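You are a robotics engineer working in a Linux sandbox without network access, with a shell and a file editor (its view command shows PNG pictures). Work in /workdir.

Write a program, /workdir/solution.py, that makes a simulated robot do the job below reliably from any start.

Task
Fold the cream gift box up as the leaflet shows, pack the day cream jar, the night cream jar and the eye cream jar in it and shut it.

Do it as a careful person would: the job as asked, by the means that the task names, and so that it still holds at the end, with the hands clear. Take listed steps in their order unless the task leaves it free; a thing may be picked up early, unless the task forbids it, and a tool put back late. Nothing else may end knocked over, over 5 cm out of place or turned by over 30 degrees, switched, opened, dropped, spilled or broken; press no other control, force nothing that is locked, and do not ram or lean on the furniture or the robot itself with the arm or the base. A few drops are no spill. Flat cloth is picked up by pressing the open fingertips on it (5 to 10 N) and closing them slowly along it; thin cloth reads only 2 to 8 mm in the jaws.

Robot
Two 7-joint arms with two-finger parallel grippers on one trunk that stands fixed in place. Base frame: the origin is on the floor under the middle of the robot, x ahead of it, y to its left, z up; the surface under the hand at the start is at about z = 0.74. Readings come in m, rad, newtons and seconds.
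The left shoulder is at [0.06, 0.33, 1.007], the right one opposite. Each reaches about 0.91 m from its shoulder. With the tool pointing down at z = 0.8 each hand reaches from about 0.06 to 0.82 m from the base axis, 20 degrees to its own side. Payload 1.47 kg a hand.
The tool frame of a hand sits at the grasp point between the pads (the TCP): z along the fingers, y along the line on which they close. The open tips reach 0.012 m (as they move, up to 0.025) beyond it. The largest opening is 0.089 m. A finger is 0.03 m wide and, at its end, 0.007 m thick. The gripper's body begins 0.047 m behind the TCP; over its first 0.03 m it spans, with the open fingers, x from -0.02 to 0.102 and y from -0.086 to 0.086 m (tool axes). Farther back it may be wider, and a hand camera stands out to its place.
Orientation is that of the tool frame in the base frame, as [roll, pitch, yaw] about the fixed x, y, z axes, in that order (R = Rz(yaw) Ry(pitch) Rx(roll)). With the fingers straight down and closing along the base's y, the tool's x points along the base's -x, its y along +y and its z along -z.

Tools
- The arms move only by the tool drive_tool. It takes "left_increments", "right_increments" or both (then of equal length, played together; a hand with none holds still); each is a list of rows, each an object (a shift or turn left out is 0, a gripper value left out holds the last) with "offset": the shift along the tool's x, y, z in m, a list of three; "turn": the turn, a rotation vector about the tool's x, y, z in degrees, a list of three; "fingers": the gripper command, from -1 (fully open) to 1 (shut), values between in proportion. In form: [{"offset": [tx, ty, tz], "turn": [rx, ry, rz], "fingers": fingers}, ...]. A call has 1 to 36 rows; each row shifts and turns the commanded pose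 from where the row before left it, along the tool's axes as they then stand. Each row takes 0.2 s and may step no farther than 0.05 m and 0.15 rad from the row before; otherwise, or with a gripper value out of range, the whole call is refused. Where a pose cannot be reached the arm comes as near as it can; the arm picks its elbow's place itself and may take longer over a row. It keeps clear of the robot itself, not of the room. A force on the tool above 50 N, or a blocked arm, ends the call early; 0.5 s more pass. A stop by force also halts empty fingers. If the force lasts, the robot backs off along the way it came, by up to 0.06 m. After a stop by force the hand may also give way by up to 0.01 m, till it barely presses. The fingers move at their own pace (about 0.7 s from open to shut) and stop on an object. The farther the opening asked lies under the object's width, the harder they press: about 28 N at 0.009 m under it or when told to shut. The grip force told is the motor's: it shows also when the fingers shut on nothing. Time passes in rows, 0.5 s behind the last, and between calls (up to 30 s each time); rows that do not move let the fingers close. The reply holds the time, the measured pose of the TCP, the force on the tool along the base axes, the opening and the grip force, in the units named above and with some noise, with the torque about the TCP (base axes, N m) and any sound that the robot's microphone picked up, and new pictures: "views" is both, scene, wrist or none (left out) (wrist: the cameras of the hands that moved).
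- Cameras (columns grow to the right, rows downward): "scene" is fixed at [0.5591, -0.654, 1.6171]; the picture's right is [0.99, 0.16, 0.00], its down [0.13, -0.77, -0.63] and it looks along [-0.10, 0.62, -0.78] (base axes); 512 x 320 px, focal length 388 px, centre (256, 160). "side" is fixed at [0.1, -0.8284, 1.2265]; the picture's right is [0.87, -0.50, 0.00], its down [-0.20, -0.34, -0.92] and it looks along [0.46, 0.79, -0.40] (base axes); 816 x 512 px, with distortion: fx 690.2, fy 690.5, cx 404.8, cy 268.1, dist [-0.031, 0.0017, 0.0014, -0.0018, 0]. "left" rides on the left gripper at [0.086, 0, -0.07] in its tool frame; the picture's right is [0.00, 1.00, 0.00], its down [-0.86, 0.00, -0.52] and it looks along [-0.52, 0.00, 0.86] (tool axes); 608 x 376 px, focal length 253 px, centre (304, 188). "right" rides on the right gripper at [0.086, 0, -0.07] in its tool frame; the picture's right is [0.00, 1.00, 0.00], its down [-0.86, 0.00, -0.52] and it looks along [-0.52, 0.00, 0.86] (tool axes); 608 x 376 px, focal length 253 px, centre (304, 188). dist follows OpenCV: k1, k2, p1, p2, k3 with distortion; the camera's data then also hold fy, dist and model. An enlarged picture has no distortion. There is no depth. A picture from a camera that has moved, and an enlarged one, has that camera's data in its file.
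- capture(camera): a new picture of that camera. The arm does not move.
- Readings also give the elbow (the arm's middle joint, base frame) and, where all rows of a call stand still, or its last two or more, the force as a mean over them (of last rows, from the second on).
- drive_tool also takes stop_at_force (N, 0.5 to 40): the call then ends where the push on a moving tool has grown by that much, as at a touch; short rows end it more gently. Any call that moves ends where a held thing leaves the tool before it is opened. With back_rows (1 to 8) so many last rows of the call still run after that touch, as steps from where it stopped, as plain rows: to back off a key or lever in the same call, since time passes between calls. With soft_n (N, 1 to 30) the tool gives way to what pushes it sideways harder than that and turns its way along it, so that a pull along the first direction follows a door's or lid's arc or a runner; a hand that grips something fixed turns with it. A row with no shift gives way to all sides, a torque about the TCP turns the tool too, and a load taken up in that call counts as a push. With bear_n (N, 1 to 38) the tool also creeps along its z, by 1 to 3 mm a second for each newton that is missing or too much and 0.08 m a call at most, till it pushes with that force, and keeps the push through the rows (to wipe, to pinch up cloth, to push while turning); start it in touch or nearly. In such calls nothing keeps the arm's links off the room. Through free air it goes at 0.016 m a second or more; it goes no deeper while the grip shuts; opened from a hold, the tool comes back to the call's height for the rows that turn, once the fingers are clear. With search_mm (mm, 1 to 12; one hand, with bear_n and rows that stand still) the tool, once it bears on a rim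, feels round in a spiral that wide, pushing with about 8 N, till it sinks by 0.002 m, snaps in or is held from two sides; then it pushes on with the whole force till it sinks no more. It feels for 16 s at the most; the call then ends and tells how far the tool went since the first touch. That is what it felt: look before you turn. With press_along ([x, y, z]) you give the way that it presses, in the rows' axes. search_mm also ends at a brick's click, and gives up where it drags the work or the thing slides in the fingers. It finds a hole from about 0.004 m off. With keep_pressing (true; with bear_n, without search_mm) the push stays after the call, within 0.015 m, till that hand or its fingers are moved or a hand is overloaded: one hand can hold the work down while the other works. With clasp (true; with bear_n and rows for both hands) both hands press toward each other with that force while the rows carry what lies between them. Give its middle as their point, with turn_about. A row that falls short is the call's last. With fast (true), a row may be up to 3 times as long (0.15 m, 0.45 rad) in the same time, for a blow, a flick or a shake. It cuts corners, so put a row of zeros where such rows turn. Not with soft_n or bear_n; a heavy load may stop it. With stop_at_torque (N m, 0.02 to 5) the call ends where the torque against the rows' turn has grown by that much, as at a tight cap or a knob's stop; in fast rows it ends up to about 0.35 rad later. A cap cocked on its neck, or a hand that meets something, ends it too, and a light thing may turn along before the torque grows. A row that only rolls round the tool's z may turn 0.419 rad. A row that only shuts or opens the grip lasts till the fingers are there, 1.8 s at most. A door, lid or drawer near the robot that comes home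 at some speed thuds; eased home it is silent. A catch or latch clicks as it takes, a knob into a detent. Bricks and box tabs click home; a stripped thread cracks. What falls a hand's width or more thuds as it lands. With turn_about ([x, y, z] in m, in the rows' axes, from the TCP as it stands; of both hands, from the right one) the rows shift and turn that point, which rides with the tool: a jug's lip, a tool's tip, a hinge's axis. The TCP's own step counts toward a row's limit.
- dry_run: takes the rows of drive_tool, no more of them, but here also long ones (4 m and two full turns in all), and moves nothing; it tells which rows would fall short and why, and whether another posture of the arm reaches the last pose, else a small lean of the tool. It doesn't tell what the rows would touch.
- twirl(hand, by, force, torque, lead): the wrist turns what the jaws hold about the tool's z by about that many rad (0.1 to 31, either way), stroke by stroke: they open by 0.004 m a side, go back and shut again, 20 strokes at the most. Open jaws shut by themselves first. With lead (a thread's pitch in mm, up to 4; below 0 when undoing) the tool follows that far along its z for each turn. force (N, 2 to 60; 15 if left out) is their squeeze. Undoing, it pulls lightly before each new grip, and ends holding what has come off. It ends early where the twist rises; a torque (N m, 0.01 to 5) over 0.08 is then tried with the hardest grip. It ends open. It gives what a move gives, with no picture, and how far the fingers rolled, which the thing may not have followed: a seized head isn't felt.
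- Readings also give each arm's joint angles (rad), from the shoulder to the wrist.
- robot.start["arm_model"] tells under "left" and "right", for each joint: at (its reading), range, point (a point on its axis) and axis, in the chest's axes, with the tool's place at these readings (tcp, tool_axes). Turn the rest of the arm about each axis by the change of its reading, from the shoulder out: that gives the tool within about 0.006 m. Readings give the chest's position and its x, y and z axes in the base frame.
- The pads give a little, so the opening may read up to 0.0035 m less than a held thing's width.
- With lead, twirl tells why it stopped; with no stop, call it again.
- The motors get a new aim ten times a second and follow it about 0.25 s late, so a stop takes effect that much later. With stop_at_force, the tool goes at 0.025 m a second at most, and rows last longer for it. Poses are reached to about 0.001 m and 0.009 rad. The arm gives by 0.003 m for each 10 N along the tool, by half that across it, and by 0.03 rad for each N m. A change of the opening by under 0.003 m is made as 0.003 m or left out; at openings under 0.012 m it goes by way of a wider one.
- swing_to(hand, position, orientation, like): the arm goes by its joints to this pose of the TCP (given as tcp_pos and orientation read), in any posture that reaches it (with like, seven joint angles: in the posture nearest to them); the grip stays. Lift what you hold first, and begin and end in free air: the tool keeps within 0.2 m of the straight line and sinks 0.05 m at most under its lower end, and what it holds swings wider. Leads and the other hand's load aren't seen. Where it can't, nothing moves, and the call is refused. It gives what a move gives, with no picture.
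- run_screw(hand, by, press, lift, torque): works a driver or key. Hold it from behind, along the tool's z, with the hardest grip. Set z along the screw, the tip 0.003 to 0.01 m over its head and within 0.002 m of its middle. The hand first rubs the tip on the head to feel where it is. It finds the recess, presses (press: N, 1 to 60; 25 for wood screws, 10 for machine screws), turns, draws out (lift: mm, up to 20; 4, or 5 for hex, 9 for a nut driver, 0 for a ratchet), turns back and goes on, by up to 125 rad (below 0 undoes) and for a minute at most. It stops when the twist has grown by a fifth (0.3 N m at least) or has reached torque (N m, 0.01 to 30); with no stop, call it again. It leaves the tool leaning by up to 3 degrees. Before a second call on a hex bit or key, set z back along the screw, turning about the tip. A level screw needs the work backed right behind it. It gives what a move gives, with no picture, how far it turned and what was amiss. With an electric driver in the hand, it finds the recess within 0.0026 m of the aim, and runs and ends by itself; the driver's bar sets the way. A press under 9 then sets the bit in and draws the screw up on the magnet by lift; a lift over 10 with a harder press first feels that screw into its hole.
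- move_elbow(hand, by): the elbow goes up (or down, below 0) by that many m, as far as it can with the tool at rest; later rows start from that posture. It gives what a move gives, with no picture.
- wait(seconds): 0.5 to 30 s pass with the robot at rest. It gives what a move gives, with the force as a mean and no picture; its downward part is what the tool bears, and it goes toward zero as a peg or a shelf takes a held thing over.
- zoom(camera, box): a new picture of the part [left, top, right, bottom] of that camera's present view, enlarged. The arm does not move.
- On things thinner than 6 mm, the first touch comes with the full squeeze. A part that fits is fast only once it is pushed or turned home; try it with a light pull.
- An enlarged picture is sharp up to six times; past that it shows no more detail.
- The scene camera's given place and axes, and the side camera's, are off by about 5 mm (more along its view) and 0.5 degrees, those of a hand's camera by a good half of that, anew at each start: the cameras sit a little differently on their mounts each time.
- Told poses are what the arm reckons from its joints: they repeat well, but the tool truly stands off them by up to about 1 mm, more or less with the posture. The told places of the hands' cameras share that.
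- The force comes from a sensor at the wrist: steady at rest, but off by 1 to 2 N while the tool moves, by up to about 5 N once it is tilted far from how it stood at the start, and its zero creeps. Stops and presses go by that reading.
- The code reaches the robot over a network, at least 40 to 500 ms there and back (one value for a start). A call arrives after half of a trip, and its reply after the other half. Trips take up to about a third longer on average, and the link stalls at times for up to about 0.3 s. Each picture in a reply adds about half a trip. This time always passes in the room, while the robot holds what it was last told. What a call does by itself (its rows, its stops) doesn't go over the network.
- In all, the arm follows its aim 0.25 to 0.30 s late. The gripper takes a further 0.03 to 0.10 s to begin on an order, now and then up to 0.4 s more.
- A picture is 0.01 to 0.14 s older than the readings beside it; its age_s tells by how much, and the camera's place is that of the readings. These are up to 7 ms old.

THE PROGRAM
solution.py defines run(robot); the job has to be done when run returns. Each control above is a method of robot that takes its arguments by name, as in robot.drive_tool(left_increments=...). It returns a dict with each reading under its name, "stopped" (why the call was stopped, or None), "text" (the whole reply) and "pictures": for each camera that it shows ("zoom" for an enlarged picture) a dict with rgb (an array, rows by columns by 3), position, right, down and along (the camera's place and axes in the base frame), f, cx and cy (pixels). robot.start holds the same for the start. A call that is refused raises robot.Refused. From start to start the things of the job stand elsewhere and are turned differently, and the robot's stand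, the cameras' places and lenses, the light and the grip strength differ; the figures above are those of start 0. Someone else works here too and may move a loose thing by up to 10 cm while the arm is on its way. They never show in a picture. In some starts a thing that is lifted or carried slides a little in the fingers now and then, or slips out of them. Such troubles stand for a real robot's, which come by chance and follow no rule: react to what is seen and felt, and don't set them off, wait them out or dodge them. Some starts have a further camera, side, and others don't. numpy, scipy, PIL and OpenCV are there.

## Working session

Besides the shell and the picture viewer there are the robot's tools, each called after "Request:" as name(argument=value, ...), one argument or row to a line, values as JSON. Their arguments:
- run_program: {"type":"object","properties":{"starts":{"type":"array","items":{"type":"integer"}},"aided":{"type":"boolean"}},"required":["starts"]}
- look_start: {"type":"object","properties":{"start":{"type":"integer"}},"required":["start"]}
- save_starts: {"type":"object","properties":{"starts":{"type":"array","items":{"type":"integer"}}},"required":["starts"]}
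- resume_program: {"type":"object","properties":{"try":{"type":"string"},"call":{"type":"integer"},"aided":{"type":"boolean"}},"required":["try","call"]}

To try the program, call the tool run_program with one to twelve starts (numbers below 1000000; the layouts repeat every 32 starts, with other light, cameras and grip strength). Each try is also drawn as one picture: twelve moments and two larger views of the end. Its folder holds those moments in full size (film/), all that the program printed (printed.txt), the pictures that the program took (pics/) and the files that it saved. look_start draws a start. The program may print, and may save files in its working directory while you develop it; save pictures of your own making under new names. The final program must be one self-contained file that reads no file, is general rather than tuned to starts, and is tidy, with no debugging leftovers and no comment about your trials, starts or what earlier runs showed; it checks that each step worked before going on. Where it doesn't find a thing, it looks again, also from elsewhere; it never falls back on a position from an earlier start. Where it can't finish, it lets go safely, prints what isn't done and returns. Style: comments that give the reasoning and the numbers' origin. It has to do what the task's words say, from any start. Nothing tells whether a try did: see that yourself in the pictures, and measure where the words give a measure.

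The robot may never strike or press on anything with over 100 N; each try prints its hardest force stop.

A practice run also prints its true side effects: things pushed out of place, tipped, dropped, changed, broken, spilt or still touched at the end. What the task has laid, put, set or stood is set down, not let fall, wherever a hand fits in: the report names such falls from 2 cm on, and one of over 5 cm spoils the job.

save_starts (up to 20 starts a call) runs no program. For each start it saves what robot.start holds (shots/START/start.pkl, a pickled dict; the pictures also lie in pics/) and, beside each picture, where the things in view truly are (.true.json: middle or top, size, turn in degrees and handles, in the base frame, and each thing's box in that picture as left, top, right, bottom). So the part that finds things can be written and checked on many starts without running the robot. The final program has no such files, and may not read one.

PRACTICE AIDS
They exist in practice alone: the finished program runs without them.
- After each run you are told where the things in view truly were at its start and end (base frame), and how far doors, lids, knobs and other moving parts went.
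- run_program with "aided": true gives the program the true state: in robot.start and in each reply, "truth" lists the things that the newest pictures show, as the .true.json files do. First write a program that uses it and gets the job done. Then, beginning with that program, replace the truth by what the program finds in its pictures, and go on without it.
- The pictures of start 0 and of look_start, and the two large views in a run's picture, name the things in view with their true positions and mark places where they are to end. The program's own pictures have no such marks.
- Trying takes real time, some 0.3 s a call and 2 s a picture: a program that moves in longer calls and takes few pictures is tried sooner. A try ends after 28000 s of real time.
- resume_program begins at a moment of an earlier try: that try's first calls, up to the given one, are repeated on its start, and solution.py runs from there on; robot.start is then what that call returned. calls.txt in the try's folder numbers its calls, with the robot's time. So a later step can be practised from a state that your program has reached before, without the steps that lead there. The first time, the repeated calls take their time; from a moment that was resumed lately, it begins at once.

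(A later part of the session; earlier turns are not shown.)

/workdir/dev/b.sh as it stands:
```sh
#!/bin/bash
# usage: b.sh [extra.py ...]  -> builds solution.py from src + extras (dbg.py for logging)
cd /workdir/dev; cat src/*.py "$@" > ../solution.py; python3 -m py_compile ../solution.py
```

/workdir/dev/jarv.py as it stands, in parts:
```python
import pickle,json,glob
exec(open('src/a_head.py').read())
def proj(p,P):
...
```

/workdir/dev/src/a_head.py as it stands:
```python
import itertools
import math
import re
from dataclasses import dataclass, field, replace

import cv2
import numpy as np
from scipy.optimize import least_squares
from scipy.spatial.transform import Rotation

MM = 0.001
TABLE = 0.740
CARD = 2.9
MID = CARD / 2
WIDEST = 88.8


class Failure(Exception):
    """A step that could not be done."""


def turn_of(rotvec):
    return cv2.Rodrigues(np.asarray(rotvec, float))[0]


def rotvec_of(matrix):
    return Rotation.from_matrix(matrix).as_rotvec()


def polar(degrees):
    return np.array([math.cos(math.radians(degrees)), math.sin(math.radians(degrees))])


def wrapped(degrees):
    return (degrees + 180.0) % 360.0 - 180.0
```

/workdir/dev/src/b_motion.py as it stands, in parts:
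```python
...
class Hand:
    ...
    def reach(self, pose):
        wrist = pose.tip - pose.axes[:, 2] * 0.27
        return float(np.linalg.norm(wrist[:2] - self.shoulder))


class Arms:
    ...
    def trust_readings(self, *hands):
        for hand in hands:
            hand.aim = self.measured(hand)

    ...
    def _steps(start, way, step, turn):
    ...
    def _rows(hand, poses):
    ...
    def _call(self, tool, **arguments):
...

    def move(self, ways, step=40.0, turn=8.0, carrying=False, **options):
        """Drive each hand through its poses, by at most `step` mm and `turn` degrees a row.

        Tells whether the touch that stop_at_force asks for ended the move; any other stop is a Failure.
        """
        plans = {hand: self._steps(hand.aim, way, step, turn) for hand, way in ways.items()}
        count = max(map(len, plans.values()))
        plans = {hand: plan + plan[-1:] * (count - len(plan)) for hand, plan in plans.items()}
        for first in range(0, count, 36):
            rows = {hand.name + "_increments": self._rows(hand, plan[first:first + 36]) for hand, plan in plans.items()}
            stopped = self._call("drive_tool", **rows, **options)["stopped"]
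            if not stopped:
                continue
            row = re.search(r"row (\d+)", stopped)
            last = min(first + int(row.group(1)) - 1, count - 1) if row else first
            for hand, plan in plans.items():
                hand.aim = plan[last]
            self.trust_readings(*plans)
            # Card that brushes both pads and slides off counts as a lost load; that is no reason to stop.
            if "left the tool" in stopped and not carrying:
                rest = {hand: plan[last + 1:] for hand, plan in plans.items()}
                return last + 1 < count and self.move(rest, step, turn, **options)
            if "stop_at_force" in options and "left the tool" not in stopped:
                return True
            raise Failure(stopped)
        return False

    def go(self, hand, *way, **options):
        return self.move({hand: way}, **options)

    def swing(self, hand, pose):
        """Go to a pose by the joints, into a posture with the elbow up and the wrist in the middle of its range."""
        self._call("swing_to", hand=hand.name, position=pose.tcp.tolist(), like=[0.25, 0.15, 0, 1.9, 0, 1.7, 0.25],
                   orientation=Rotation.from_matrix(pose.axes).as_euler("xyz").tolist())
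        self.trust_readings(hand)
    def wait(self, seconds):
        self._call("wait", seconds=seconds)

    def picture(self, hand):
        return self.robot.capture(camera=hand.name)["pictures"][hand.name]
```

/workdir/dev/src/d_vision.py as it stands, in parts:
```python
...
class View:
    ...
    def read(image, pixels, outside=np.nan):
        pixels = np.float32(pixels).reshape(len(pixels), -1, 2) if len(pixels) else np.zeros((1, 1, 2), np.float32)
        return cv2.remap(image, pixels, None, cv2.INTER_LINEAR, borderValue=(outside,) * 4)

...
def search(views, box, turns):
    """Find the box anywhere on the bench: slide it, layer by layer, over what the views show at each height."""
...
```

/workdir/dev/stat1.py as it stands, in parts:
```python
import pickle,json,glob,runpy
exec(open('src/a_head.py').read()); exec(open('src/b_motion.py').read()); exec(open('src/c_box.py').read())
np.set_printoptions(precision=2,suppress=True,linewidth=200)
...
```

```bash
cd /workdir/dev; sed -n 331,620p src/f_job.py; cat dbg.py; cat rs.sh; cat sumlog.py
```

```text
        self.arms.wait(seconds)
        self.arms.go(worker, *map(arc, range(135, 60, -10)), pad(0.82 * radius, 0.93 * radius), pad(0.82 * radius, 110), step=15)

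    def fold_side(self, end):
        box, sign = self.box, END[end]
        rest = box.pose((-42 * sign, 8, CARD), 0 if sign < 0 else -BACKWARD, (-8 * sign, 25))

        def pad(r, z, over=0.0):
            return box.pose((sign * (91.5 + r), 2, z), 90, ((5 + 13 * over) * sign, -10 * over), 60, (sign, 0))

        off = self.lift(self.front_hand, self.lid_hand, rest, pad, 43.2, 10)
        self.bend_over(self.front_hand, pad, off, 30, 151, 15)
        self.release(self.lid_hand)

    def fold_ears(self, which):
        arms, box = self.arms, self.box
        way = -1 if which == "front" else 1
        worker, holder = (self.front_hand, self.lid_hand)[::-way]
        rest = box.pose((0, -35 * way, CARD), 0, (0, -33 * way))

        def peg(sign, a):
            c, s = polar(a)
            along, normal = np.array([-sign * s, way * c]), np.array([sign * c, way * s])
            u, v = np.array([sign * 93, way * 53.2]) + 33 * along + (15 * abs(c) + 8 * abs(s) + MID) * normal
            return box.pose((u, v, 6), 0, (0, 12 * way))

        signs = [sign for end, sign in END.items() if box.angle(f"{end} {which} ear") < 72]
        self.hover({holder: rest, worker: peg(signs[0], -20)})
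        self.hold(holder, rest, 15)
        for sign in signs:
            start = peg(sign, -20)
            if sign != signs[0]:
                self.travel({worker: start})
            arms.go(worker, start.at_height(20), start)
            arms.go(worker, *[peg(sign, a) for a in range(-10, 171, 10)])
            arms.go(worker, *[peg(sign, a) for a in range(150, 60, -15)], peg(sign, 65).at_height(110))
        self.release(holder)

    def raise_front(self, rest):
        arms, box, worker = self.arms, self.box, self.front_hand

        def pad(r, z):
            return box.pose((0, -56.5 - r, z), 0, (0, -5), 60, (0, -1))

        def wedge(r, z):
            return box.pose((0, -56.5 - off - r, max(z, 5.5)), 0, (0, -38), 44, (0, -1))

        off = self.slack = self.lift(worker, self.lid_hand, rest, pad, 89.5, 11, 10)
        arms.go(worker, *[pad(*(np.interp(a, [10, 20, 40], [78.5, 77, 72]) * polar(a) + [off, 0])) for a in range(14, 42, 3)], step=8)
        arms.go(worker, pad(off + 80, 40), pad(off + 108, 35), wedge(108, 25), wedge(104, 0), step=12)
        arms.go(worker, *[wedge(*(85 * polar(a) - 13 * polar(52))) for a in range(10, 51, 5)],
                *[wedge(*(np.interp(a, [55, 75], [70, 60]) * polar(a))) for a in range(55, 101, 5)], step=8)
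        arms.go(worker, wedge(20, 58), wedge(70, 55), wedge(85, 100), step=20)
        self.box = box.bent({"front": 42, "rim": 18})

    def fold_front(self):
        rest = self.box.pose((0, 34, CARD), 0, (0, 35))
        self.raise_front(rest)
        self.release(self.lid_hand)

    def roll_front(self):
        arms, box, worker, holder = self.arms, self.box, self.front_hand, self.lid_hand
        foot = -56.5 - self.slack

        def roof(bend, r):
            crease = np.array([foot, 43.1 + MID]) + 6.9 * polar(90 - min(0.8 * bend, 92))
            normal = polar(180 - bend)
            return crease + r * polar(90 - bend) + MID * normal, normal

        def press(bend):
            v, z = shut_tip(*roof(bend, 30), -15)
            return box.pose((0, v - np.interp(bend, [60, 95], [0, 7]), z), 0, (0, -15))

        def span(bend):
            inner, _ = roof(bend, np.interp(bend, [60, 130], [29, 33]))
            lean = np.interp(bend, [60, 90, 130], [38, 28, 10])
            return box.pose((0, *inner), 0, (0, -lean), (inner[0] - foot + MID + 1.5) / polar(lean)[0], (0, 1))

        def astride(opening, z):
            return box.pose((0, foot - MID - 1 + max(opening, 11) / 2, z), opening=opening)

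        rest = box.pose((0, 34, CARD), 0, (0, 35))
        approach = [box.pose((0, foot + v, z), 0, (0, -15)) for v, z in ((-90, 50), (-50, 55), (-22, 68))]
        self.hover({holder: rest, worker: approach[0]})
        self.hold(holder, rest, 25, box.way(0, -4)[:2])
        arms.go(worker, approach[0])
        arms.go(worker, *approach[1:], press(10), step=7)
        arms.go(worker, *map(press, range(15, 126, 5)))
        arms.wait(8)
        arms.go(worker, *map(press, range(120, 29, -15)), press(30).shifted(box.way(0, -50, 15)))
        arms.go(worker, span(60).shifted(box.way(0, -75, 25)), span(60).shifted(box.way(0, -70)))
        arms.go(worker, span(60), step=7)
        arms.go(worker, *map(span, range(65, 131, 5)))
        arms.go(worker, astride(35, 14), astride(35, 6), step=3)
        for opening in (26, 18, 0):
            arms.go(worker, *[astride(opening, 6)] * 4)
        self.box = box.bent(TRAY)
        arms.go(worker, astride(18, 6))
        arms.go(worker, astride(18, 20), astride(40, 20), astride(40, 110))
        self.release(holder)

    def on_wall(self, tilt, opening, above=0.0):
        """The hand astride the double front wall, 15 mm up from the base, with the tray reared by `tilt`."""
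        v, z = np.array([56.5, MID]) + 109.55 * polar(180 - tilt) + (15 + above) * polar(90 - tilt)
        return self.box.pose((0, v, z), 0, (0, tilt), opening)

    def pinch_wall(self, hand):
        arms, tilt = self.arms, self.box.angle("tilt")
        self.alone(hand, self.on_wall(tilt, 40, 90))
        self.hover({hand: self.on_wall(tilt, 40, 90)}, (self.on_wall(tilt, 40, 90).tip[2] - TABLE) / MM)
        arms.go(hand, self.on_wall(tilt, 40, 45))
        arms.go(hand, self.on_wall(tilt, 40), step=10)
        arms.go(hand, self.on_wall(tilt, 0))
        # Two walls with the ears between them are 10 mm thick.
        if not 7 < arms.opening(hand) < 13:
            raise Failure("the front wall isn't in the fingers")

    def leave_wall(self, hand, tilt):
        self.arms.go(hand, self.on_wall(tilt, 40))
        self.arms.go(hand, self.on_wall(tilt, 40, 50), step=10)
        self.box = self.box.bent({"tilt": tilt})

    def seat_tabs(self):
        arms, hand = self.arms, self.lid_hand
        self.pinch_wall(hand)
        self.leave_wall(hand, 0)
        if arms.clicks < 2:
            for u in (50, -50):
                rim = self.box.pose((u, -53, 46))
                arms.go(hand, rim.at_height(70))
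                self.hold(hand, rim, 18)
                self.release(hand)

    def fold_back(self):
        arms, hand, start = self.arms, self.lid_hand, self.box.angle("tilt")
        self.pinch_wall(hand)
        arms.go(hand, *[self.on_wall(tilt, 0) for tilt in np.linspace(start, 92, 24)], carrying=True)
        arms.wait(15)
        arms.go(hand, *[self.on_wall(tilt, 0) for tilt in range(88, 51, -4)], carrying=True)
        self.leave_wall(hand, 52)

    def fold_wing(self, end):
        box, sign = self.box, END[end]
        rest = box.pose((-40 * sign, 160, CARD), 0 if sign < 0 else BACKWARD, (-4 * sign, -17))

        def pad(r, z, over=0.0):
            return box.pose((sign * (87 + r), 162, z), -90, ((7 + 11 * over) * sign, 8 * over), 38, (sign, 0))

        top = 152 if box.angle(f"{end} wing") < 70 else 164
        off = self.lift(self.lid_hand, self.front_hand, rest, pad, 34, 10)
        self.bend_over(self.lid_hand, pad, off, 24, top, 10)
        self.release(self.front_hand)

    def fold_flap(self):
        arms, box, worker, holder = self.arms, self.box, self.lid_hand, self.front_hand

        def pad(r, z):
            return box.pose((0, 202.7 + r, z), 0, (0, np.interp(z, [2, 18], [7, 25])), 36, (0, 1))

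        def arc(a):
            return pad(*(25 * polar(a) + MID * polar(a - 90) + [off, MID]))

        def press(a):
            lean, normal = np.interp(a, [60, 110], [40, 25]), polar(a - 90)
            return box.pose((0, *shut_tip([202.7 + off, MID] + 22 * polar(a) + MID * normal, normal, lean)), 0, (0, lean))

        off = self.lift(worker, holder, box.pose((0, 112, CARD), 0, (0, -15)), pad, 34.3, 11)
        arms.go(worker, pad(off + 9, 22), *map(arc, range(85, 110, 6)), step=5)
        arms.go(worker, arc(85), pad(35, 22), pad(45, 59), step=15)
        arms.go(worker, press(60).shifted(box.way(0, 25, 35)), press(60).shifted(box.way(0, 20)))
        arms.go(worker, *map(press, np.linspace(60, 148, 12)), step=5)
        arms.go(worker, *map(press, range(135, 70, -15)), press(75).shifted(box.way(0, 20, 90)), step=20)
        self.release(holder)

    def lower_tray(self):
        hand, start = self.lid_hand, self.box.angle("tilt")
        self.pinch_wall(hand)
        self.arms.go(hand, *[self.on_wall(tilt, 0) for tilt in np.linspace(start, 0, 13)], carrying=True)
        self.box = self.box.bent({"back": start})
        self.leave_wall(hand, 0)

    def on_lid(self, back, lid):
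        """Shut fingers against the outside of the lid, 80 mm from its crease."""
        a = back + lid
        lean, normal = np.interp(a, [45, 80], [55, 30]), polar(a - 90)
        point = np.array([56.5, MID]) + 43.1 * polar(back) + 80 * polar(a) + MID * normal
        return self.box.pose((0, *shut_tip(point, normal, lean)), 0, (0, lean))

    def on_flap(self, flap):
        """Shut fingers against the outside of the flap, 25 mm from its crease, with the lid 26 degrees short of shut."""
        normal = polar(64 + flap)
        point = np.array([56.5, MID + 43.1]) + 103.1 * polar(154) + 25 * polar(154 + flap) + MID * normal
        return self.box.pose((0, *shut_tip(point, normal, -55)), 0, (0, -55))

    def tuck_lid_in(self):
        arms, box, worker, holder = self.arms, self.box, self.lid_hand, self.front_hand
        back, lid = box.angle("back"), box.angle("lid")
        rest = box.pose((0, -50, 46), 0, (0, -35))
        start = self.on_lid(back - 8, lid)
        behind = start.shifted(box.way(0, 50))
        self.hover({holder: rest, worker: behind}, TRANSIT)
        arms.move({holder: [rest.at_height(90)], worker: [behind]})
        self.hold(holder, rest, 12)
        arms.go(worker, start, *[self.on_lid(a, max(lid, np.interp(a, [back, back + 15], [0, 12]))) for a in np.arange(back - 4, 90, 4)], step=10)
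        arms.go(worker, *[self.on_lid(90, max(a, lid)) for a in range(16, 53, 4)])
        arms.go(holder, holder.aim.shifted(box.way(0, -8, 10)), step=4)
        arms.trust_readings(holder)
        arms.go(holder, holder.aim.shifted(box.way(0, -80, 30)), self.on_flap(30).shifted(box.way(0, -60, 20)))
        arms.go(worker, *[self.on_lid(90, a) for a in (56, 60, 64, 67)])
        arms.go(holder, self.on_flap(30), *map(self.on_flap, np.linspace(40, 122, 9)), step=15)
        shares = np.linspace(0.2, 1, 5)
        if arms.move({worker: [self.on_lid(90, 67 + 13 * share) for share in shares],
                      holder: [holder.aim.shifted(box.way(0, -3, -10) * share) for share in shares]}, stop_at_force=15):
            raise Failure("the lid has come down on a wall")
        arms.go(holder, holder.aim.shifted(box.way(0, -20, 4)), holder.aim.shifted(box.way(0, -80, 30)), step=15)

    def shut_lid(self):
        arms, worker = self.arms, self.lid_hand
        if self.box.angle("back") + self.box.angle("lid") < 165:
            self.tuck_lid_in()
        else:
            self.alone(worker, self.on_lid(90, 70))
            arms.go(worker, self.on_lid(90, 70))
        if arms.go(worker, *[self.on_lid(90, a) for a in (82, 86, 90, 92, 92)], step=4, stop_at_force=20):
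            raise Failure("something is in the lid's way")
        arms.go(worker, self.on_lid(90, 82), step=3)
        self.box = self.box.bent({"back": 90, "lid": 90, "flap": 88})

    # ---- the whole

    def achieve(self, act, done, doubtful=(), chain=(), tries=4):
        """Act, look, and act again until the look shows the step done."""
        for _ in range(tries):
            try:
                act()
            except Failure as why:
                print(f"Starting this step anew: {why}")
                self.withdraw()
            views = self.look(doubtful, chain)
            if done(views):
                return
        raise Failure("it wouldn't come right")

    def fold(self, act, limits, chain=()):
        """A folding step: done when each named crease stands at its limit or beyond."""
        def cleared_act():
            if not self.clear(keep_out(self.place)):
                act()

        self.achieve(cleared_act, lambda _: all(self.box.angle(crease) >= limit for crease, limit in limits.items()), list(limits), chain)

    def is_shut(self, views):
        angle, match = lid_angle_by_print(views, self.box)
        if match > 0.6:
            self.box = self.box.bent({"lid": angle})
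        return match > 0.6 and self.box.angle("back") > 84 and self.box.angle("back") + angle > 177

    def steps(self):
        """The job in the leaflet's order, as (what, how)."""
        fold, achieve = self.fold, self.achieve
        yield "find the blank and the jars", self.survey
        yield "lay the blank square", lambda: achieve(self.place_blank, lambda _: self.placed(), tries=7)
        for end in END:
            yield f"fold up the {end} side", lambda end=end: fold(lambda: self.fold_side(end), {f"{end} side": 70})
        for which in ("front", "back"):
            yield f"fold in the {which} ears", lambda which=which: fold(lambda: self.fold_ears(which), {f"{end} {which} ear": 72 for end in END})
        yield "fold up the front wall", lambda: fold(self.fold_front, {"front": 25})
        yield "roll the front wall over the ears", lambda: fold(self.roll_front, {"front": 84}, ["front", "rim", "inner"])
        yield "seat its tabs", lambda: self.arms.clicks >= 2 or achieve(self.seat_tabs, lambda _: self.arms.clicks >= 2)
        yield "fold up the back wall", lambda: fold(self.fold_back, {"tilt": 35})
        for end in END:
            yield f"fold the {end} lid wing", lambda end=end: fold(lambda: self.fold_wing(end), {f"{end} wing": 84})
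        yield "fold the lid flap", lambda: fold(self.fold_flap, {"flap": 55})
        yield "set the tray down", lambda: achieve(self.lower_tray, lambda _: self.box.angle("tilt") < 5, ["tilt", "back"])
        for name in JARS:
            yield f"pack the {name} cream jar", lambda name=name: achieve(lambda: self.pack(name), lambda _: self.in_slot(name), tries=6)
        yield "shut the lid", lambda: achieve(self.shut_lid, self.is_shut, chain=["back", "lid", "flap"])


def run(robot):
    job = Job(robot)
    steps = list(job.steps())
    for index, (_, step) in enumerate(steps):
        try:
            step()
        except Failure as why:
            job.withdraw()
            print(f"Stopped, because {why}. Not done: " + "; ".join(what for what, _ in steps[index:]) + ".")
            return
    print("The box is folded, packed and shut.")

# ---------------- dev only
import pickle, time
np.set_printoptions(precision=1, suppress=True, linewidth=200)
LOG=open('log.txt','w',buffering=1)
def log(*a): print(*a,file=LOG)
_print=print
def print(*a,**k):
    _print(*a,**k)
    if 'file' not in k: _print('!!',*a,file=LOG)
PIV={'back wall':(0,56.6),'front wall':(0,-56.6),'left side':(-91.5,0),'right side':(91.5,0)}
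class Spy:
    def __init__(s, robot):
        s.r=robot; s.start=robot.start; s.Refused=robot.Refused; s.truth={}; s.fresh={}; s.n=0; s.note(robot.start)
    def note(s, rep):
        s.t=rep.get('time_s',getattr(s,'t',0) if 't' in vars(s) else 0)
        T={t['name'].replace('cream gift box ',''):t for t in rep.get('truth',[]) or []}
        for k,t in T.items():
            if k.endswith('jar') or k=='cream gift box':
                o=s.truth.get(k)
                if o and np.linalg.norm(np.subtract(o['centre'],t['centre']))>.02: log(f'  [{s.n}] moved',k,o['centre'],t['centre'],t['yaw'],t['tilt'])
        s.truth.update(T); s.fresh.update({k:(s.n,t) for k,t in T.items()})
        if rep.get('stopped'): log(f'  [{s.n}] STOP',rep['stopped'])
        for l in rep.get('text','').split('\n'):
            if any(k in l.lower() for k in('sound','click','short','heard','thud','note','could not','reach')): log(f'  [{s.n}] TEXT',l[:200])
        return rep
    def __getattr__(s,k):
        def f(**kw):
            s.n+=1
            rep=s.note(getattr(s.r,k)(**kw))
            if k=='drive_tool':
                for h in('left','right'):
                    F=np.array(rep[h+'_force'])
                    if np.linalg.norm(F)>32: log(f'  [{s.n}] force',h,F)
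                    j=np.array(rep[h+'_joint angles'])
                    if (abs(j[6])>2.95 or abs(j[0])>2.9) and s.n>vars(s).get('jn',0)+25: s.jn=s.n; log(f'  [{s.n}] joints',h,j)
                if globals().get('PROBE') and s.job.box is not None: s.probe(rep)
            return rep
        return f
    def probe(s,rep):
        T={t['name'].replace('cream gift box ',''):t for t in s.r.capture(camera='scene').get('truth',[])}; b=s.job.box; out=f'   p[{s.n}]'
        for k in PROBE:
            if k in T: out+=f" {''.join(w[0] for w in k.split())}={T[k]['now']:.0f}"
        if 'cream gift box' in T: out+=f" box {b.local(T['cream gift box']['centre'])}"
        for h in s.job.arms.hands:
            F=np.array(rep[h.name+'_force']); ax=Rotation.from_euler('xyz',rep[h.name+'_orientation']).as_matrix(); tip=np.array(rep[h.name+'_tcp_pos'])+ax[:,2]*tip_length(h.aim.opening)*MM
            if tip[2]<.86: out+=f" | {h.name[0]} {np.r_[b.local(tip),(tip[2]-TABLE)/MM]} F{np.r_[b.plane.T@F[:2],F[2]].round(0)}"
        log(out)
    def now(s): return {k:t for k,(n,t) in s.fresh.items() if n>=s.n-1}
    def true_box(s):
        T=s.now(); t=s.truth['cream gift box']; A=[(0,0)];B=[t['centre'][:2]]; piv=PIV
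        if t['tilt']>8: A=[];B=[];piv={'back wall':(0,56.5),'lid':(0,99.6),'lid flap':(0,202.7),'left lid wing':(-87,151.5),'right lid wing':(87,151.5)}
        for k,v in piv.items():
            if k in T: A.append(v);B.append(T[k]['pivot'][:2])
        A=np.array(A)/1000;B=np.array(B); a=A-A.mean(0);c=B-B.mean(0)
        th=math.atan2((a[:,0]*c[:,1]-a[:,1]*c[:,0]).sum(),(a*c).sum()) if len(A)>2 else math.radians(t['yaw'])
        R=np.array([[math.cos(th),-math.sin(th)],[math.sin(th),math.cos(th)]])
        return B.mean(0)-R@A.mean(0),wrapped(math.degrees(th)+90)
def report(job,tag,views=None):
    r=job.arms.robot; b=job.box; out=f'[{r.n}] t={r.t:.0f} {tag} at {b.centre*1000} {b.lid_angle:.1f}'
    if views: out+=f' agree {agreement(views,b):.2f}'
    if r.truth:
        c,a=r.true_box(); out+=f' err {b.plane.T@(b.centre-c)*1000} {wrapped(b.lid_angle-a):.1f}'
        far,near=('right','left')[::b.side]; T=r.now()
        for k in list(PANELS)[1:]+['tilt']:
            n={'front':'front wall','rim':'wall top','inner':'inner wall','back':'back wall','flap':'lid flap'}.get(k,k.replace('far',far).replace('near',near).replace('wing','lid wing'))
            v=r.truth['cream gift box']['tilt'] if k=='tilt' else T[n]['now']-(r.truth['cream gift box']['tilt'] if k=='back' else 0) if n in T else None
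            if v is None: continue
            old=r.__dict__.setdefault('old',{})
            if abs(v-old.get(k,(0,0))[0])>1.9 or abs(b.angle(k)-old.get(k,(0,0))[1])>2.9:
                old[k]=(v,b.angle(k)); out+=f" {''.join(w[0] for w in k.split()) if ' ' in k else k}={v:.0f}({b.angle(k):.0f})"
    log(out)
    pickle.dump(dict(box=vars(job.box),place=vars(job.place),edge=job.bench.edge,room=job.bench.room.astype(np.float16),plain={k:v for k,v in vars(job).items() if k not in('arms','box','place','bench')},clicks=job.arms.clicks,mounts=[h.mount for h in job.arms.hands],openings=[h.aim.opening for h in job.arms.hands],n=r.n),open(f'state{r.n}.pkl','wb'))
def _wrap(name,after):
    old=getattr(Job,name)
    def new(self,*a,**k):
        res=old(self,*a,**k)
        try: after(self,res,*a)
        except Exception as e: log('LOGERR',name,repr(e))
        return res
    setattr(Job,name,new)
_wrap('look',lambda j,v,*a:report(j,'look',v))
_wrap('survey',lambda j,v:(report(j,'survey'),log('  edge',j.bench.edge,'place',j.place.centre*1000,'side',j.box.side,{n:((p-j.arms.robot.truth[n+' cream jar']['centre'][:2])*1000 if j.arms.robot.truth else p*1000) for n,p in j.jars.items()})))
JL=open('joints.txt','w',buffering=1)
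_wrap('travel',lambda j,r,g:_print(j.arms.robot.n,*[f"{h.name[0]} {(h.aim.tip*1000).round()} h{h.aim.heading:.0f} {np.array(j.arms.reply[h.name+'_joint angles'])} el{np.array(j.arms.reply[h.name+'_elbow'])[2]*100:.0f} d{np.linalg.norm(j.arms.measured(h).tip-h.aim.tip)*1000:.0f}" for h in g],file=JL))
_wrap('lift',lambda j,off,*a:log(f'  [{j.arms.robot.n}] off {off:.1f}'))
_wrap('pick',lambda j,r,n:log(f'  [{j.arms.robot.n}] picked {n} w={j.arms.opening(r[0]):.1f} head {r[1].heading}',(r[1].tip[:2]-j.arms.robot.truth[n+' cream jar']['centre'][:2])*1000 if j.arms.robot.truth else ''))
_wrap('is_shut',lambda j,r,v:log('  shut?',r,lid_angle_by_print(v,j.box)))
_steps=Job.steps
RESUME=globals().get('RESUME')
def _logged(self):
    for i,(what,how) in enumerate(_steps(self)):
        if RESUME and i<RESUME[1]: continue
        yield what,(lambda i=i,what=what,how=how:(log(f'== {i} {what}'),how()))
Job.steps=_logged
_init=Job.__init__
def _resumed(self,robot):
    _init(self,robot); robot.job=self
    if RESUME:
        S=pickle.loads(RESUME[0]); self.box=Box(**S['box']); self.place=Box(**S['place']); self.bench=Bench.__new__(Bench); self.bench.edge=S['edge']; self.bench.room=S['room'].astype(np.float32)
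        vars(self).update(S['plain']); self.arms.clicks=S['clicks']; robot.n=S['n']
        for h,m,o in zip(self.arms.hands,S['mounts'],S['openings']): h.mount[:]=m; h.aim.opening=o
Job.__init__=_resumed
_run=run
def run(robot): _run(Spy(robot))
#!/bin/bash
# usage: rs.sh RUNFOLDER CALL STEP [extra.py] -> dev build resuming from that look, at that step
cd /workdir/dev
python3 - "$@" <<'PY'
import sys,zlib,base64
d=open(f'../runs/{sys.argv[1]}/state{sys.argv[2]}.pkl','rb').read()
open('/tmp/resume.py','w').write(f"\nimport zlib,base64\nRESUME=(zlib.decompress(base64.b64decode({base64.b64encode(zlib.compress(d))!r})),{sys.argv[3]})\n")
PY
./b.sh /tmp/resume.py $4 dbg.py
import sys,glob,re
for d in sorted(glob.glob(f'/workdir/runs/{sys.argv[1]}_start*')):
    try: L=open(d+'/log.txt').read().split('\n')
    except: print(d,'no log'); continue
    step=None; looks={}; out=[]; ag=[]; offs=[]; pos=[]; val={}
    held=None
    for l in L:
        if 'picked' in l: held=(l.split()[2],int(re.search(r'\[(\d+)',l)[1]))
        if ' moved ' in l and not l.startswith('!!'):
            n=int(re.search(r'\[(\d+)',l)[1])
            if 'jar' in l and not(held and held[0] in l and n<held[1]+4) or 'jar' not in l and step not in(1,9,13): out.append(f'<{step}>'+l.strip())
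        if l.startswith('== '): step=int(l.split()[1]); continue
        if ' look at' in l:
            looks[step]=looks.get(step,0)+1; ag.append((float(re.search(r'agree (\S+)',l)[1]),step)); pos.append(re.search(r'at (\[.*?\] \S+)',l)[1])
            for k,v in re.findall(r' (\w+)=(-?\d+\(-?\d+\))',l):
                if k in('fs','ns','front','fw','nw','flap','lid') and step in(2,3,6,10,11,12,17): out.append(f'{k}{v}') if '-v' in sys.argv else 0
        elif ' off ' in l: offs.append(l.split()[-1])
        elif 'STOP' in l and ('left the tool' in l and step==7 or 'as much as was asked' in l and step in(1,14,15,16)): pass
        elif 'click' in l: out.append(f'click@{step}')
        elif ' moved ' in l and not l.startswith('!!') or 'picked' in l or 'survey' in l or 'is folded' in l or not l.strip(): pass
        elif 'edge' in l and 'place' in l: out.append('edge '+l.split()[1][:5])
        elif 'shut?' in l: out.append(re.sub(r'np.float\d+|[() ]','',l)[:22])
        else: out.append(f'<{step}>'+l.strip()[:150])
    print(d.split('/')[-1],'looks',{k:v for k,v in looks.items() if v>1},'minagree',min(ag) if ag else '','off',' '.join(offs),'end',pos[-1:] ,'|',' | '.join(out))
```

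```bash
cd /workdir; ls runs | tail -12; cat runs/035*/printed.txt | head -60; grep -h "TEXT" runs/03[04]_*/log.txt | grep -vi click | cut -c1-260 | head -20; cat dev/mock2.py | head -120
```

```text
030_start29
030_start3
031_start13
032_start13
033_start13
034_start37
034_start41
034_start46
034_start50
034_start58
034_start64
035_start58
home [-0.4 -0.1  0.2] [] None
out [-61.5   0.8  -1.5] ['left hand out of reach, approached as far as the arm can: row 5 (row 5: the arm is stretched; short by 0.027 m and 0.0 rad)'] None
back [-62.    1.2  -0.7] [] None
rest [-62.    1.1  -0.7] [] None
out and back [147.7  -0.    0. ] ['left hand out of reach, approached as far as the arm can: row 6 (row 6: the arm is stretched; short by 0.024 m and 0.0 rad)'] None
rest [147.7   0.1  -0.3] [] None
  [284] TEXT right hand out of reach, approached as far as the arm can: row 8 (row 8: joint 1 at its end (1 is at the shoulder); short by 0.018 m and 0.0 rad)
"""Kinematic mock: runs ../solution.py (dev build) and prints clearances."""
import numpy as np, sys, math, itertools, runpy
from scipy.spatial.transform import Rotation as Rot
def tl(w): return float(np.interp(w,[0,22,44,60,75,88.8],[24.3,24.7,23.5,20.8,17.0,12.3]))
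def boxes(w):
    t=tl(w); B={}
    for s in(1,-1):
        def Y(a,b): return sorted((s*a,s*b))
        B[f'plate{s}']=((-15,15),Y(w/2,w/2+6.3),(t-40,t))
        B[f'rib{s}']=((-7.5,7.5),Y(w/2,w/2+13.5),(t-40,t-8.5))
        B[f'carrier{s}']=((-10,10),Y(w/2+3,w/2+22),(t-54,t-38))
        B[f'carrier2{s}']=((-10,10),Y(w/2+10,w/2+33),(t-68,t-52))
        B[f'knuckle{s}']=((-14,14),Y(20,max(51,w/2+42)),(-95,t-68))
    B['body']=((-25,36),(-51,51),(-110,-46)); B['top']=((-38,38),(-38,38),(-150,-110))
    B['cam']=((70,102),(-16,16),(-86,-54)); B['brack']=((30,75),(-6,6),(-108,-78)); B['block']=((-53,-32),(-15,15),(-113,-75))
    B['wrist']=((-42,42),(-42,42),(-290,-150))
    return {k:np.array(v,float) for k,v in B.items()}
def edgepts(b,d=7):
    P=[]
    for ax in range(3):
        o=[i for i in range(3) if i!=ax]; n=max(2,int((b[ax,1]-b[ax,0])/d)+1)
        for i,j in itertools.product((0,1),(0,1)):
            q=np.zeros((n,3)); q[:,ax]=np.linspace(*b[ax],n); q[:,o[0]]=b[o[0],i]; q[:,o[1]]=b[o[1],j]; P.append(q)
    return np.vstack(P)
def sdf(P,b):
    q=np.abs(P-b.mean(1))-(b[:,1]-b[:,0])/2
def handdist(A,B):
    best=(1e9,)
    for (pa,Ra,wa),(pb,Rb,wb),flip in((A,B,0),(B,A,1)):
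        ba=boxes(wa); names=[];P=[]
        for k,b in ba.items(): e=edgepts(b,12); P.append(e); names+=[k]*len(e)
        P=((np.vstack(P)@Ra.T+pa*1000)-pb*1000)@Rb
        for k,b in boxes(wb).items():
            d=sdf(P,b); i=d.argmin()
            if d[i]<best[0]: best=(d[i],)+((names[i],k) if not flip else (k,names[i]))
    return best

import pickle,glob,cv2
G={}
exec(''.join(open(f).read() for f in sorted(glob.glob('/workdir/dev/src/*.py'))),G)
class Refused(Exception): pass
LOW=[]
class Mock:
    Refused=Refused
    def __init__(s):
        s.n=0; s.t=0; s.job=None; s.tag=''; s.worst={}; s.grip={'left':None,'right':None}
        s.H={h:[np.array([0.56,0.2*k,1.0]),np.diag([1.,-1,-1]),88.8] for h,k in(('left',1),('right',-1))}
        s.start=s.rep()
    def rep(s):
        r={'stopped':None,'text':'heard: click' if 'seat' in s.tag else '','pictures':{'left':0,'right':0},'time_s':s.t}
        for h,(p,R,w) in s.H.items():
            if w==30 or abs(w-30)<1e-6: w=41
            if w<1e-6 and any(k in s.tag for k in('back wall','tray down','seat')): w=10
            r[h+'_tcp_pos']=p.copy(); r[h+'_orientation']=Rot.from_matrix(R).as_euler('xyz'); r[h+'_width']=w/1000; r[h+'_force']=[0,0,0]; r[h+'_joint angles']=[.25,.15,0,1.9,0,1.7,.25]
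        return r
    def drive_tool(s,left_increments=None,right_increments=None,**kw):
        s.n+=1; rows={'left':left_increments,'right':right_increments}; n=len(left_increments or right_increments); assert n<=36
        box=s.job.box; CP=G['BORDER'].where(box.placed())*1000; CN=[list(G['PANELS'])[i] for i in G['BORDER'].panel]
        W=s.worst.setdefault(s.tag,{'hands':(1e9,),'table':(1e9,),'card':(1e9,),'reach':(0,),'head':(0,)})
        for i in range(n):
            for h,rs in rows.items():
                if not rs: continue
                r=rs[i]; p,R,w=s.H[h]; tn=np.radians(r['turn'])
                assert np.linalg.norm(r['offset'])<=0.05 and np.linalg.norm(tn)<=0.15,(s.tag,s.n,r)
                s.H[h]=p,R,w=[p+R@r['offset'],R@Rot.from_rotvec(tn).as_matrix(),(1-r['fingers'])*44.4 if 'fingers' in r else w]
                wr=p-R[:,2]*.247; W['reach']=min(W['reach'],(-1000*np.linalg.norm(wr-[0.06,0.33 if h=='left' else -0.33,1.007]),h,str(s.n)))
                for k,b in boxes(w).items():
                    C=np.array(list(itertools.product(*b)))@R.T+p*1000
                    if s.job.placed() and 'pack' not in s.tag and 'lay' not in s.tag: LOW.extend(s.job.place.local(c/1000) for c in C[C[:,2]<740+32])
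                    if k[:3] in('pla','rib') and 'pack' not in s.tag: continue
                    if k[:3] not in('pla','rib'): W['table']=min(W['table'],(C[:,2].min()-740,h,k))
                    d=sdf((CP-p*1000)@R,b); j=d.argmin(); W['card']=min(W['card'],(d[j]-1.5,h,k,CN[j],str(s.n)))
            if np.linalg.norm(s.H['left'][0]-s.H['right'][0])<.3: W['hands']=min(W['hands'],handdist(s.H['left'],s.H['right'])+(str(s.n),))
        s.t+=0.2*n+0.8
        return s.rep()
    def wait(s,seconds): s.n+=1; s.t+=seconds; return s.rep()
    def capture(s,camera): s.n+=1; return s.rep()
    def swing_to(s,**k): return s.rep()
Job=G['Job']; Box=G['Box']; GRID=G['GRID']
Job.views=lambda s,*h:[]
G['fit']=lambda v,b,*a,**k:b; G['agreement']=lambda v,b:1.0; G['lid_angle_by_print']=lambda v,b:(90,1)
G['find_jar']=lambda v,n,near=None,span=None:near
REST={'side':80,'ear':87,'wing':90,'flap':72}
def measure(views,box,doubtful,chain=()):
    if 'tilt' in doubtful and box.angle('tilt')>40: return box.bent({'tilt':47})
    return box.bent({d:v for d in doubtful for k,v in REST.items() if d.endswith(k)})
G['recognise']=measure
import os
for kv in os.environ.get('SET','').split(): k,v=kv.split('='); G[k]=float(v)
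def play(s,upto=99,quiet=False):
    c,a,jars,e,room=pickle.load(open('/workdir/dev/maps.pkl','rb'))[s]
    m=Mock(); job=m.job=Job(m); B=G['Bench'].__new__(G['Bench']); B.edge=e
    B.room=G['distances']((room==0)&(GRID[...,0]>0.68)&(abs(GRID[...,1])<0.33)|(abs(GRID[...,1])>0.6)|(GRID[...,0]>0.95))
    job.box=Box(c,a,1 if a>0 else -1); job.bench=B; job.jars=dict(jars); job.place=G['workplace'](B,job.box.side)
    for what,step in list(job.steps())[1:upto]:
        m.tag=what; step()
        if what in m.worst: print(s,f'{what[:22]:22s} t={m.t:.0f}',' | '.join(f'{k} {abs(v[0]) if k=="reach" else v[0]:.0f} '+'/'.join(v[1:]) for k,v in m.worst[what].items() if k!='head' and v[0]<1e8))
    return m
if __name__=='__main__':
    upto=int(sys.argv[1])
    for s in sys.argv[2:]: play(int(s),upto)
    if LOW: print(cv2.approxPolyDP(cv2.convexHull(np.float32(LOW)),4,True)[:,0].round().tolist())
```

```bash
cd /workdir/dev; cp -r src src_bak034; python3 - <<'EOF'
import re
p='src/b_motion.py'; s=open(p).read()
a=s.index('    def move(self, ways'); b=s.index('    def go(self, hand')
s=s[:a]+'''    def move(self, ways, step=40.0, turn=8.0, carrying=False, **options):
        """Drive each hand through its poses, by at most `step` mm and `turn` degrees a row.

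        Tells whether the touch that stop_at_force asks for ended the move; any other stop is a Failure.
        """
        setbacks = 0
        while all(ways.values()):
            plans = {hand: self._steps(hand.aim, way, step, turn) for hand, way in ways.items()}
            count = max(map(len, plans.values()))
            plans = {hand: plan + plan[-1:] * (count - len(plan)) for hand, plan in plans.items()}
            played = min(count, MOST_ROWS)
            rows = {hand.name + "_increments": self._rows(hand, plan[:played]) for hand, plan in plans.items()}
            reply = self._call("drive_tool", **rows, **options)
            stopped = reply["stopped"] or ""
            trouble = stopped or "".join(re.findall(r"out of reach.*", reply["text"]))
            if trouble:
                # The call ended at that row, and the next one starts from where the hands really are.
                row = re.search(r"row (\\d+)", trouble)
                played = min(int(row.group(1)), played) if row else 1
                for hand, plan in plans.items():
                    hand.aim = plan[played - 1]
                self.trust_readings(*plans)
                lost = "left the tool" in stopped
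                if stopped and not lost and "stop_at_force" in options:
                    return True
                # Card that brushes both pads and slides off counts as a lost load, and a row just out of
                # reach only cuts a corner: neither is a reason to give up, unless it goes on and on.
                setbacks += 1
                if setbacks > 8 or (carrying if lost else stopped):
                    raise Failure(trouble)
            ways = {hand: plan[played:] for hand, plan in plans.items()}
        return False

'''+s[b:]
s=s.replace('''    def picture(self, hand):''','''    def settle(self, *hands):
        """In free air a hand comes to rest on its commanded pose, which clears any error in the reckoning."""
        self.wait(0.5)
        self.trust_readings(*hands)

    def picture(self, hand):''')
open(p,'w').write(s)
p='src/a_head.py'; s=open(p).read()
s=s.replace("WIDEST = 88.8\n","WIDEST = 88.8\nMOST_ROWS = 36\n")
open(p,'w').write(s)
EOF
grep -h STOP ../runs/03[04]_*/log.txt | sed 's/\[[0-9]*\]//' | sort | uniq -c | sort -rn | cut -c1-250 | head -20; python3 sumlog.py 034 -v; cat vt9.py
```

```text
     10    STOP stopped in row 4 (right hand): the force on the tool changed by as much as was asked; the commanded pose now lies on the row's line, as far along as the tool got
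      6    STOP stopped in row 4 (left hand): the force on the tool changed by as much as was asked; the commanded pose now lies on the row's line, as far along as the tool got
      5    STOP stopped in row 5 (right hand): the force on the tool changed by as much as was asked; the commanded pose now lies on the row's line, as far along as the tool got
      3    STOP stopped in row 5 (left hand): the force on the tool changed by as much as was asked; the commanded pose now lies on the row's line, as far along as the tool got
      3    STOP stopped in row 14 (right hand): the held thing left the tool; the commanded pose is now the measured one
      3    STOP stopped in row 14 (left hand): the held thing left the tool; the commanded pose is now the measured one
      2    STOP stopped in row 4 (right hand): the held thing left the tool; the commanded pose is now the measured one
      1    STOP stopped in row 8 (right hand): the force on the tool changed by as much as was asked; the commanded pose now lies on the row's line, as far along as the tool got
      1    STOP stopped in row 7 (right hand): the held thing left the tool; the commanded pose is now the measured one
      1    STOP stopped in row 7 (right hand): the force on the tool changed by as much as was asked; the commanded pose now lies on the row's line, as far along as the tool got
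034_start37 looks {1: 3} minagree (0.98, 3) off 0.8 -1.2 1.6 1.3 -1.2 0.6 end ['[571.5 -40. ] 90.0'] | edge 0.404 | fs83(83) | front42(41) | click@8 | fw91(90) | nw91(90) | flap72(70) | lid94(90) | flap86(88) | shut?True91.0,0.942404
034_start41 looks {1: 2} minagree (0.97, 3) off -0.4 -1.7 3.5 0.1 0.4 -0.8 end ['[525.8  27.1] -90.7'] | edge 0.304 | fs83(83) | front43(42) | click@8 | fw91(90) | nw91(90) | flap71(72) | lid93(90) | flap87(88) | shut?True91.0,0.917988
034_start46 looks {1: 3} minagree (0.98, 3) off 1.3 -1.6 2.0 1.1 0.2 0.6 end ['[565.6 -34.5] 89.0'] | edge 0.399 | fs83(83) | front43(43) | click@7 | fw91(92) | nw93(92) | flap71(72) | lid92(90) | flap88(88) | shut?True89.5,0.956446
034_start50 looks {1: 3} minagree (0.97, 6) off 2.0 -1.5 2.6 2.1 -1.9 0.1 end ['[574.1  38.5] -90.0'] | edge 0.404 | fs83(82) | front31(40) | click@8 | fw90(90) | nw90(90) | flap72(74) | lid94(90) | flap86(88) | shut?True92.0,0.944929
034_start58 looks {1: 2, 7: 2} minagree (0.92, 7) off 1.1 -2.5 3.2 1.1 -1.7 -0.6 end ['[526.4 -31.4] 90.6'] | edge 0.349 | fs83(81) | front29(41) | click@8 | fw90(90) | nw89(88) | flap71(70) | lid93(90) | flap87(88) | shut?True89.5,0.789590
034_start64 looks {1: 2} minagree (0.98, 3) off -0.2 -2.4 2.1 1.2 -0.9 1.2 end ['[526.8  38.9] -88.8'] | edge 0.304 | fs83(82) | front42(42) | click@8 | fw92(92) | nw93(92) | flap72(72) | lid93(90) | flap86(88) | shut?True90.5,0.961133
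exec(open('vlib.py').read().replace("[a-d]*","*"))
FR=['front','rim','inner']
for run,n,ang,dbt,ch in [('016',43,{},['far side'],[]),('024',176,{**ears,**TRAY},['front'],FR),('024',193,{**tray,'tilt':52},['tilt'],[]),('025',240,{**tray,'tilt':48,'far wing':99},['near wing'],[]),('026',273,{**tray,**wings,'back':44,'flap':72},['tilt','back'],[]),('026',333,{**tray,**wings,'back':90,'lid':90,'flap':72},[],['back','lid']),('025',329,{**tray,**wings,'back':90,'lid':90,'flap':72},[],['back','lid']),('019',116,{**ears,**sides,'front':42,'rim':18},['front'],[]),('019',152,{**ears,**TRAY},['front'],FR),('021',164,{**ears,**TRAY},['front'],FR),('020',158,{**ears,**TRAY},['front'],FR)]:
    V=[View(load(run+'_start29',n,c),M[c]) for c in M]; t0=time.time()
    b=recognise(V,Box(np.array([0.566,-0.037]),90,1,ang),dbt,ch)
    print(run,n,b.centre*1000,{k:round(b.angle(k),1) for k in dbt+ch},f'{agreement(V,b):.2f} {time.time()-t0:.1f}s',lid_angle_by_print(V,b) if 'lid' in ch else '')
```

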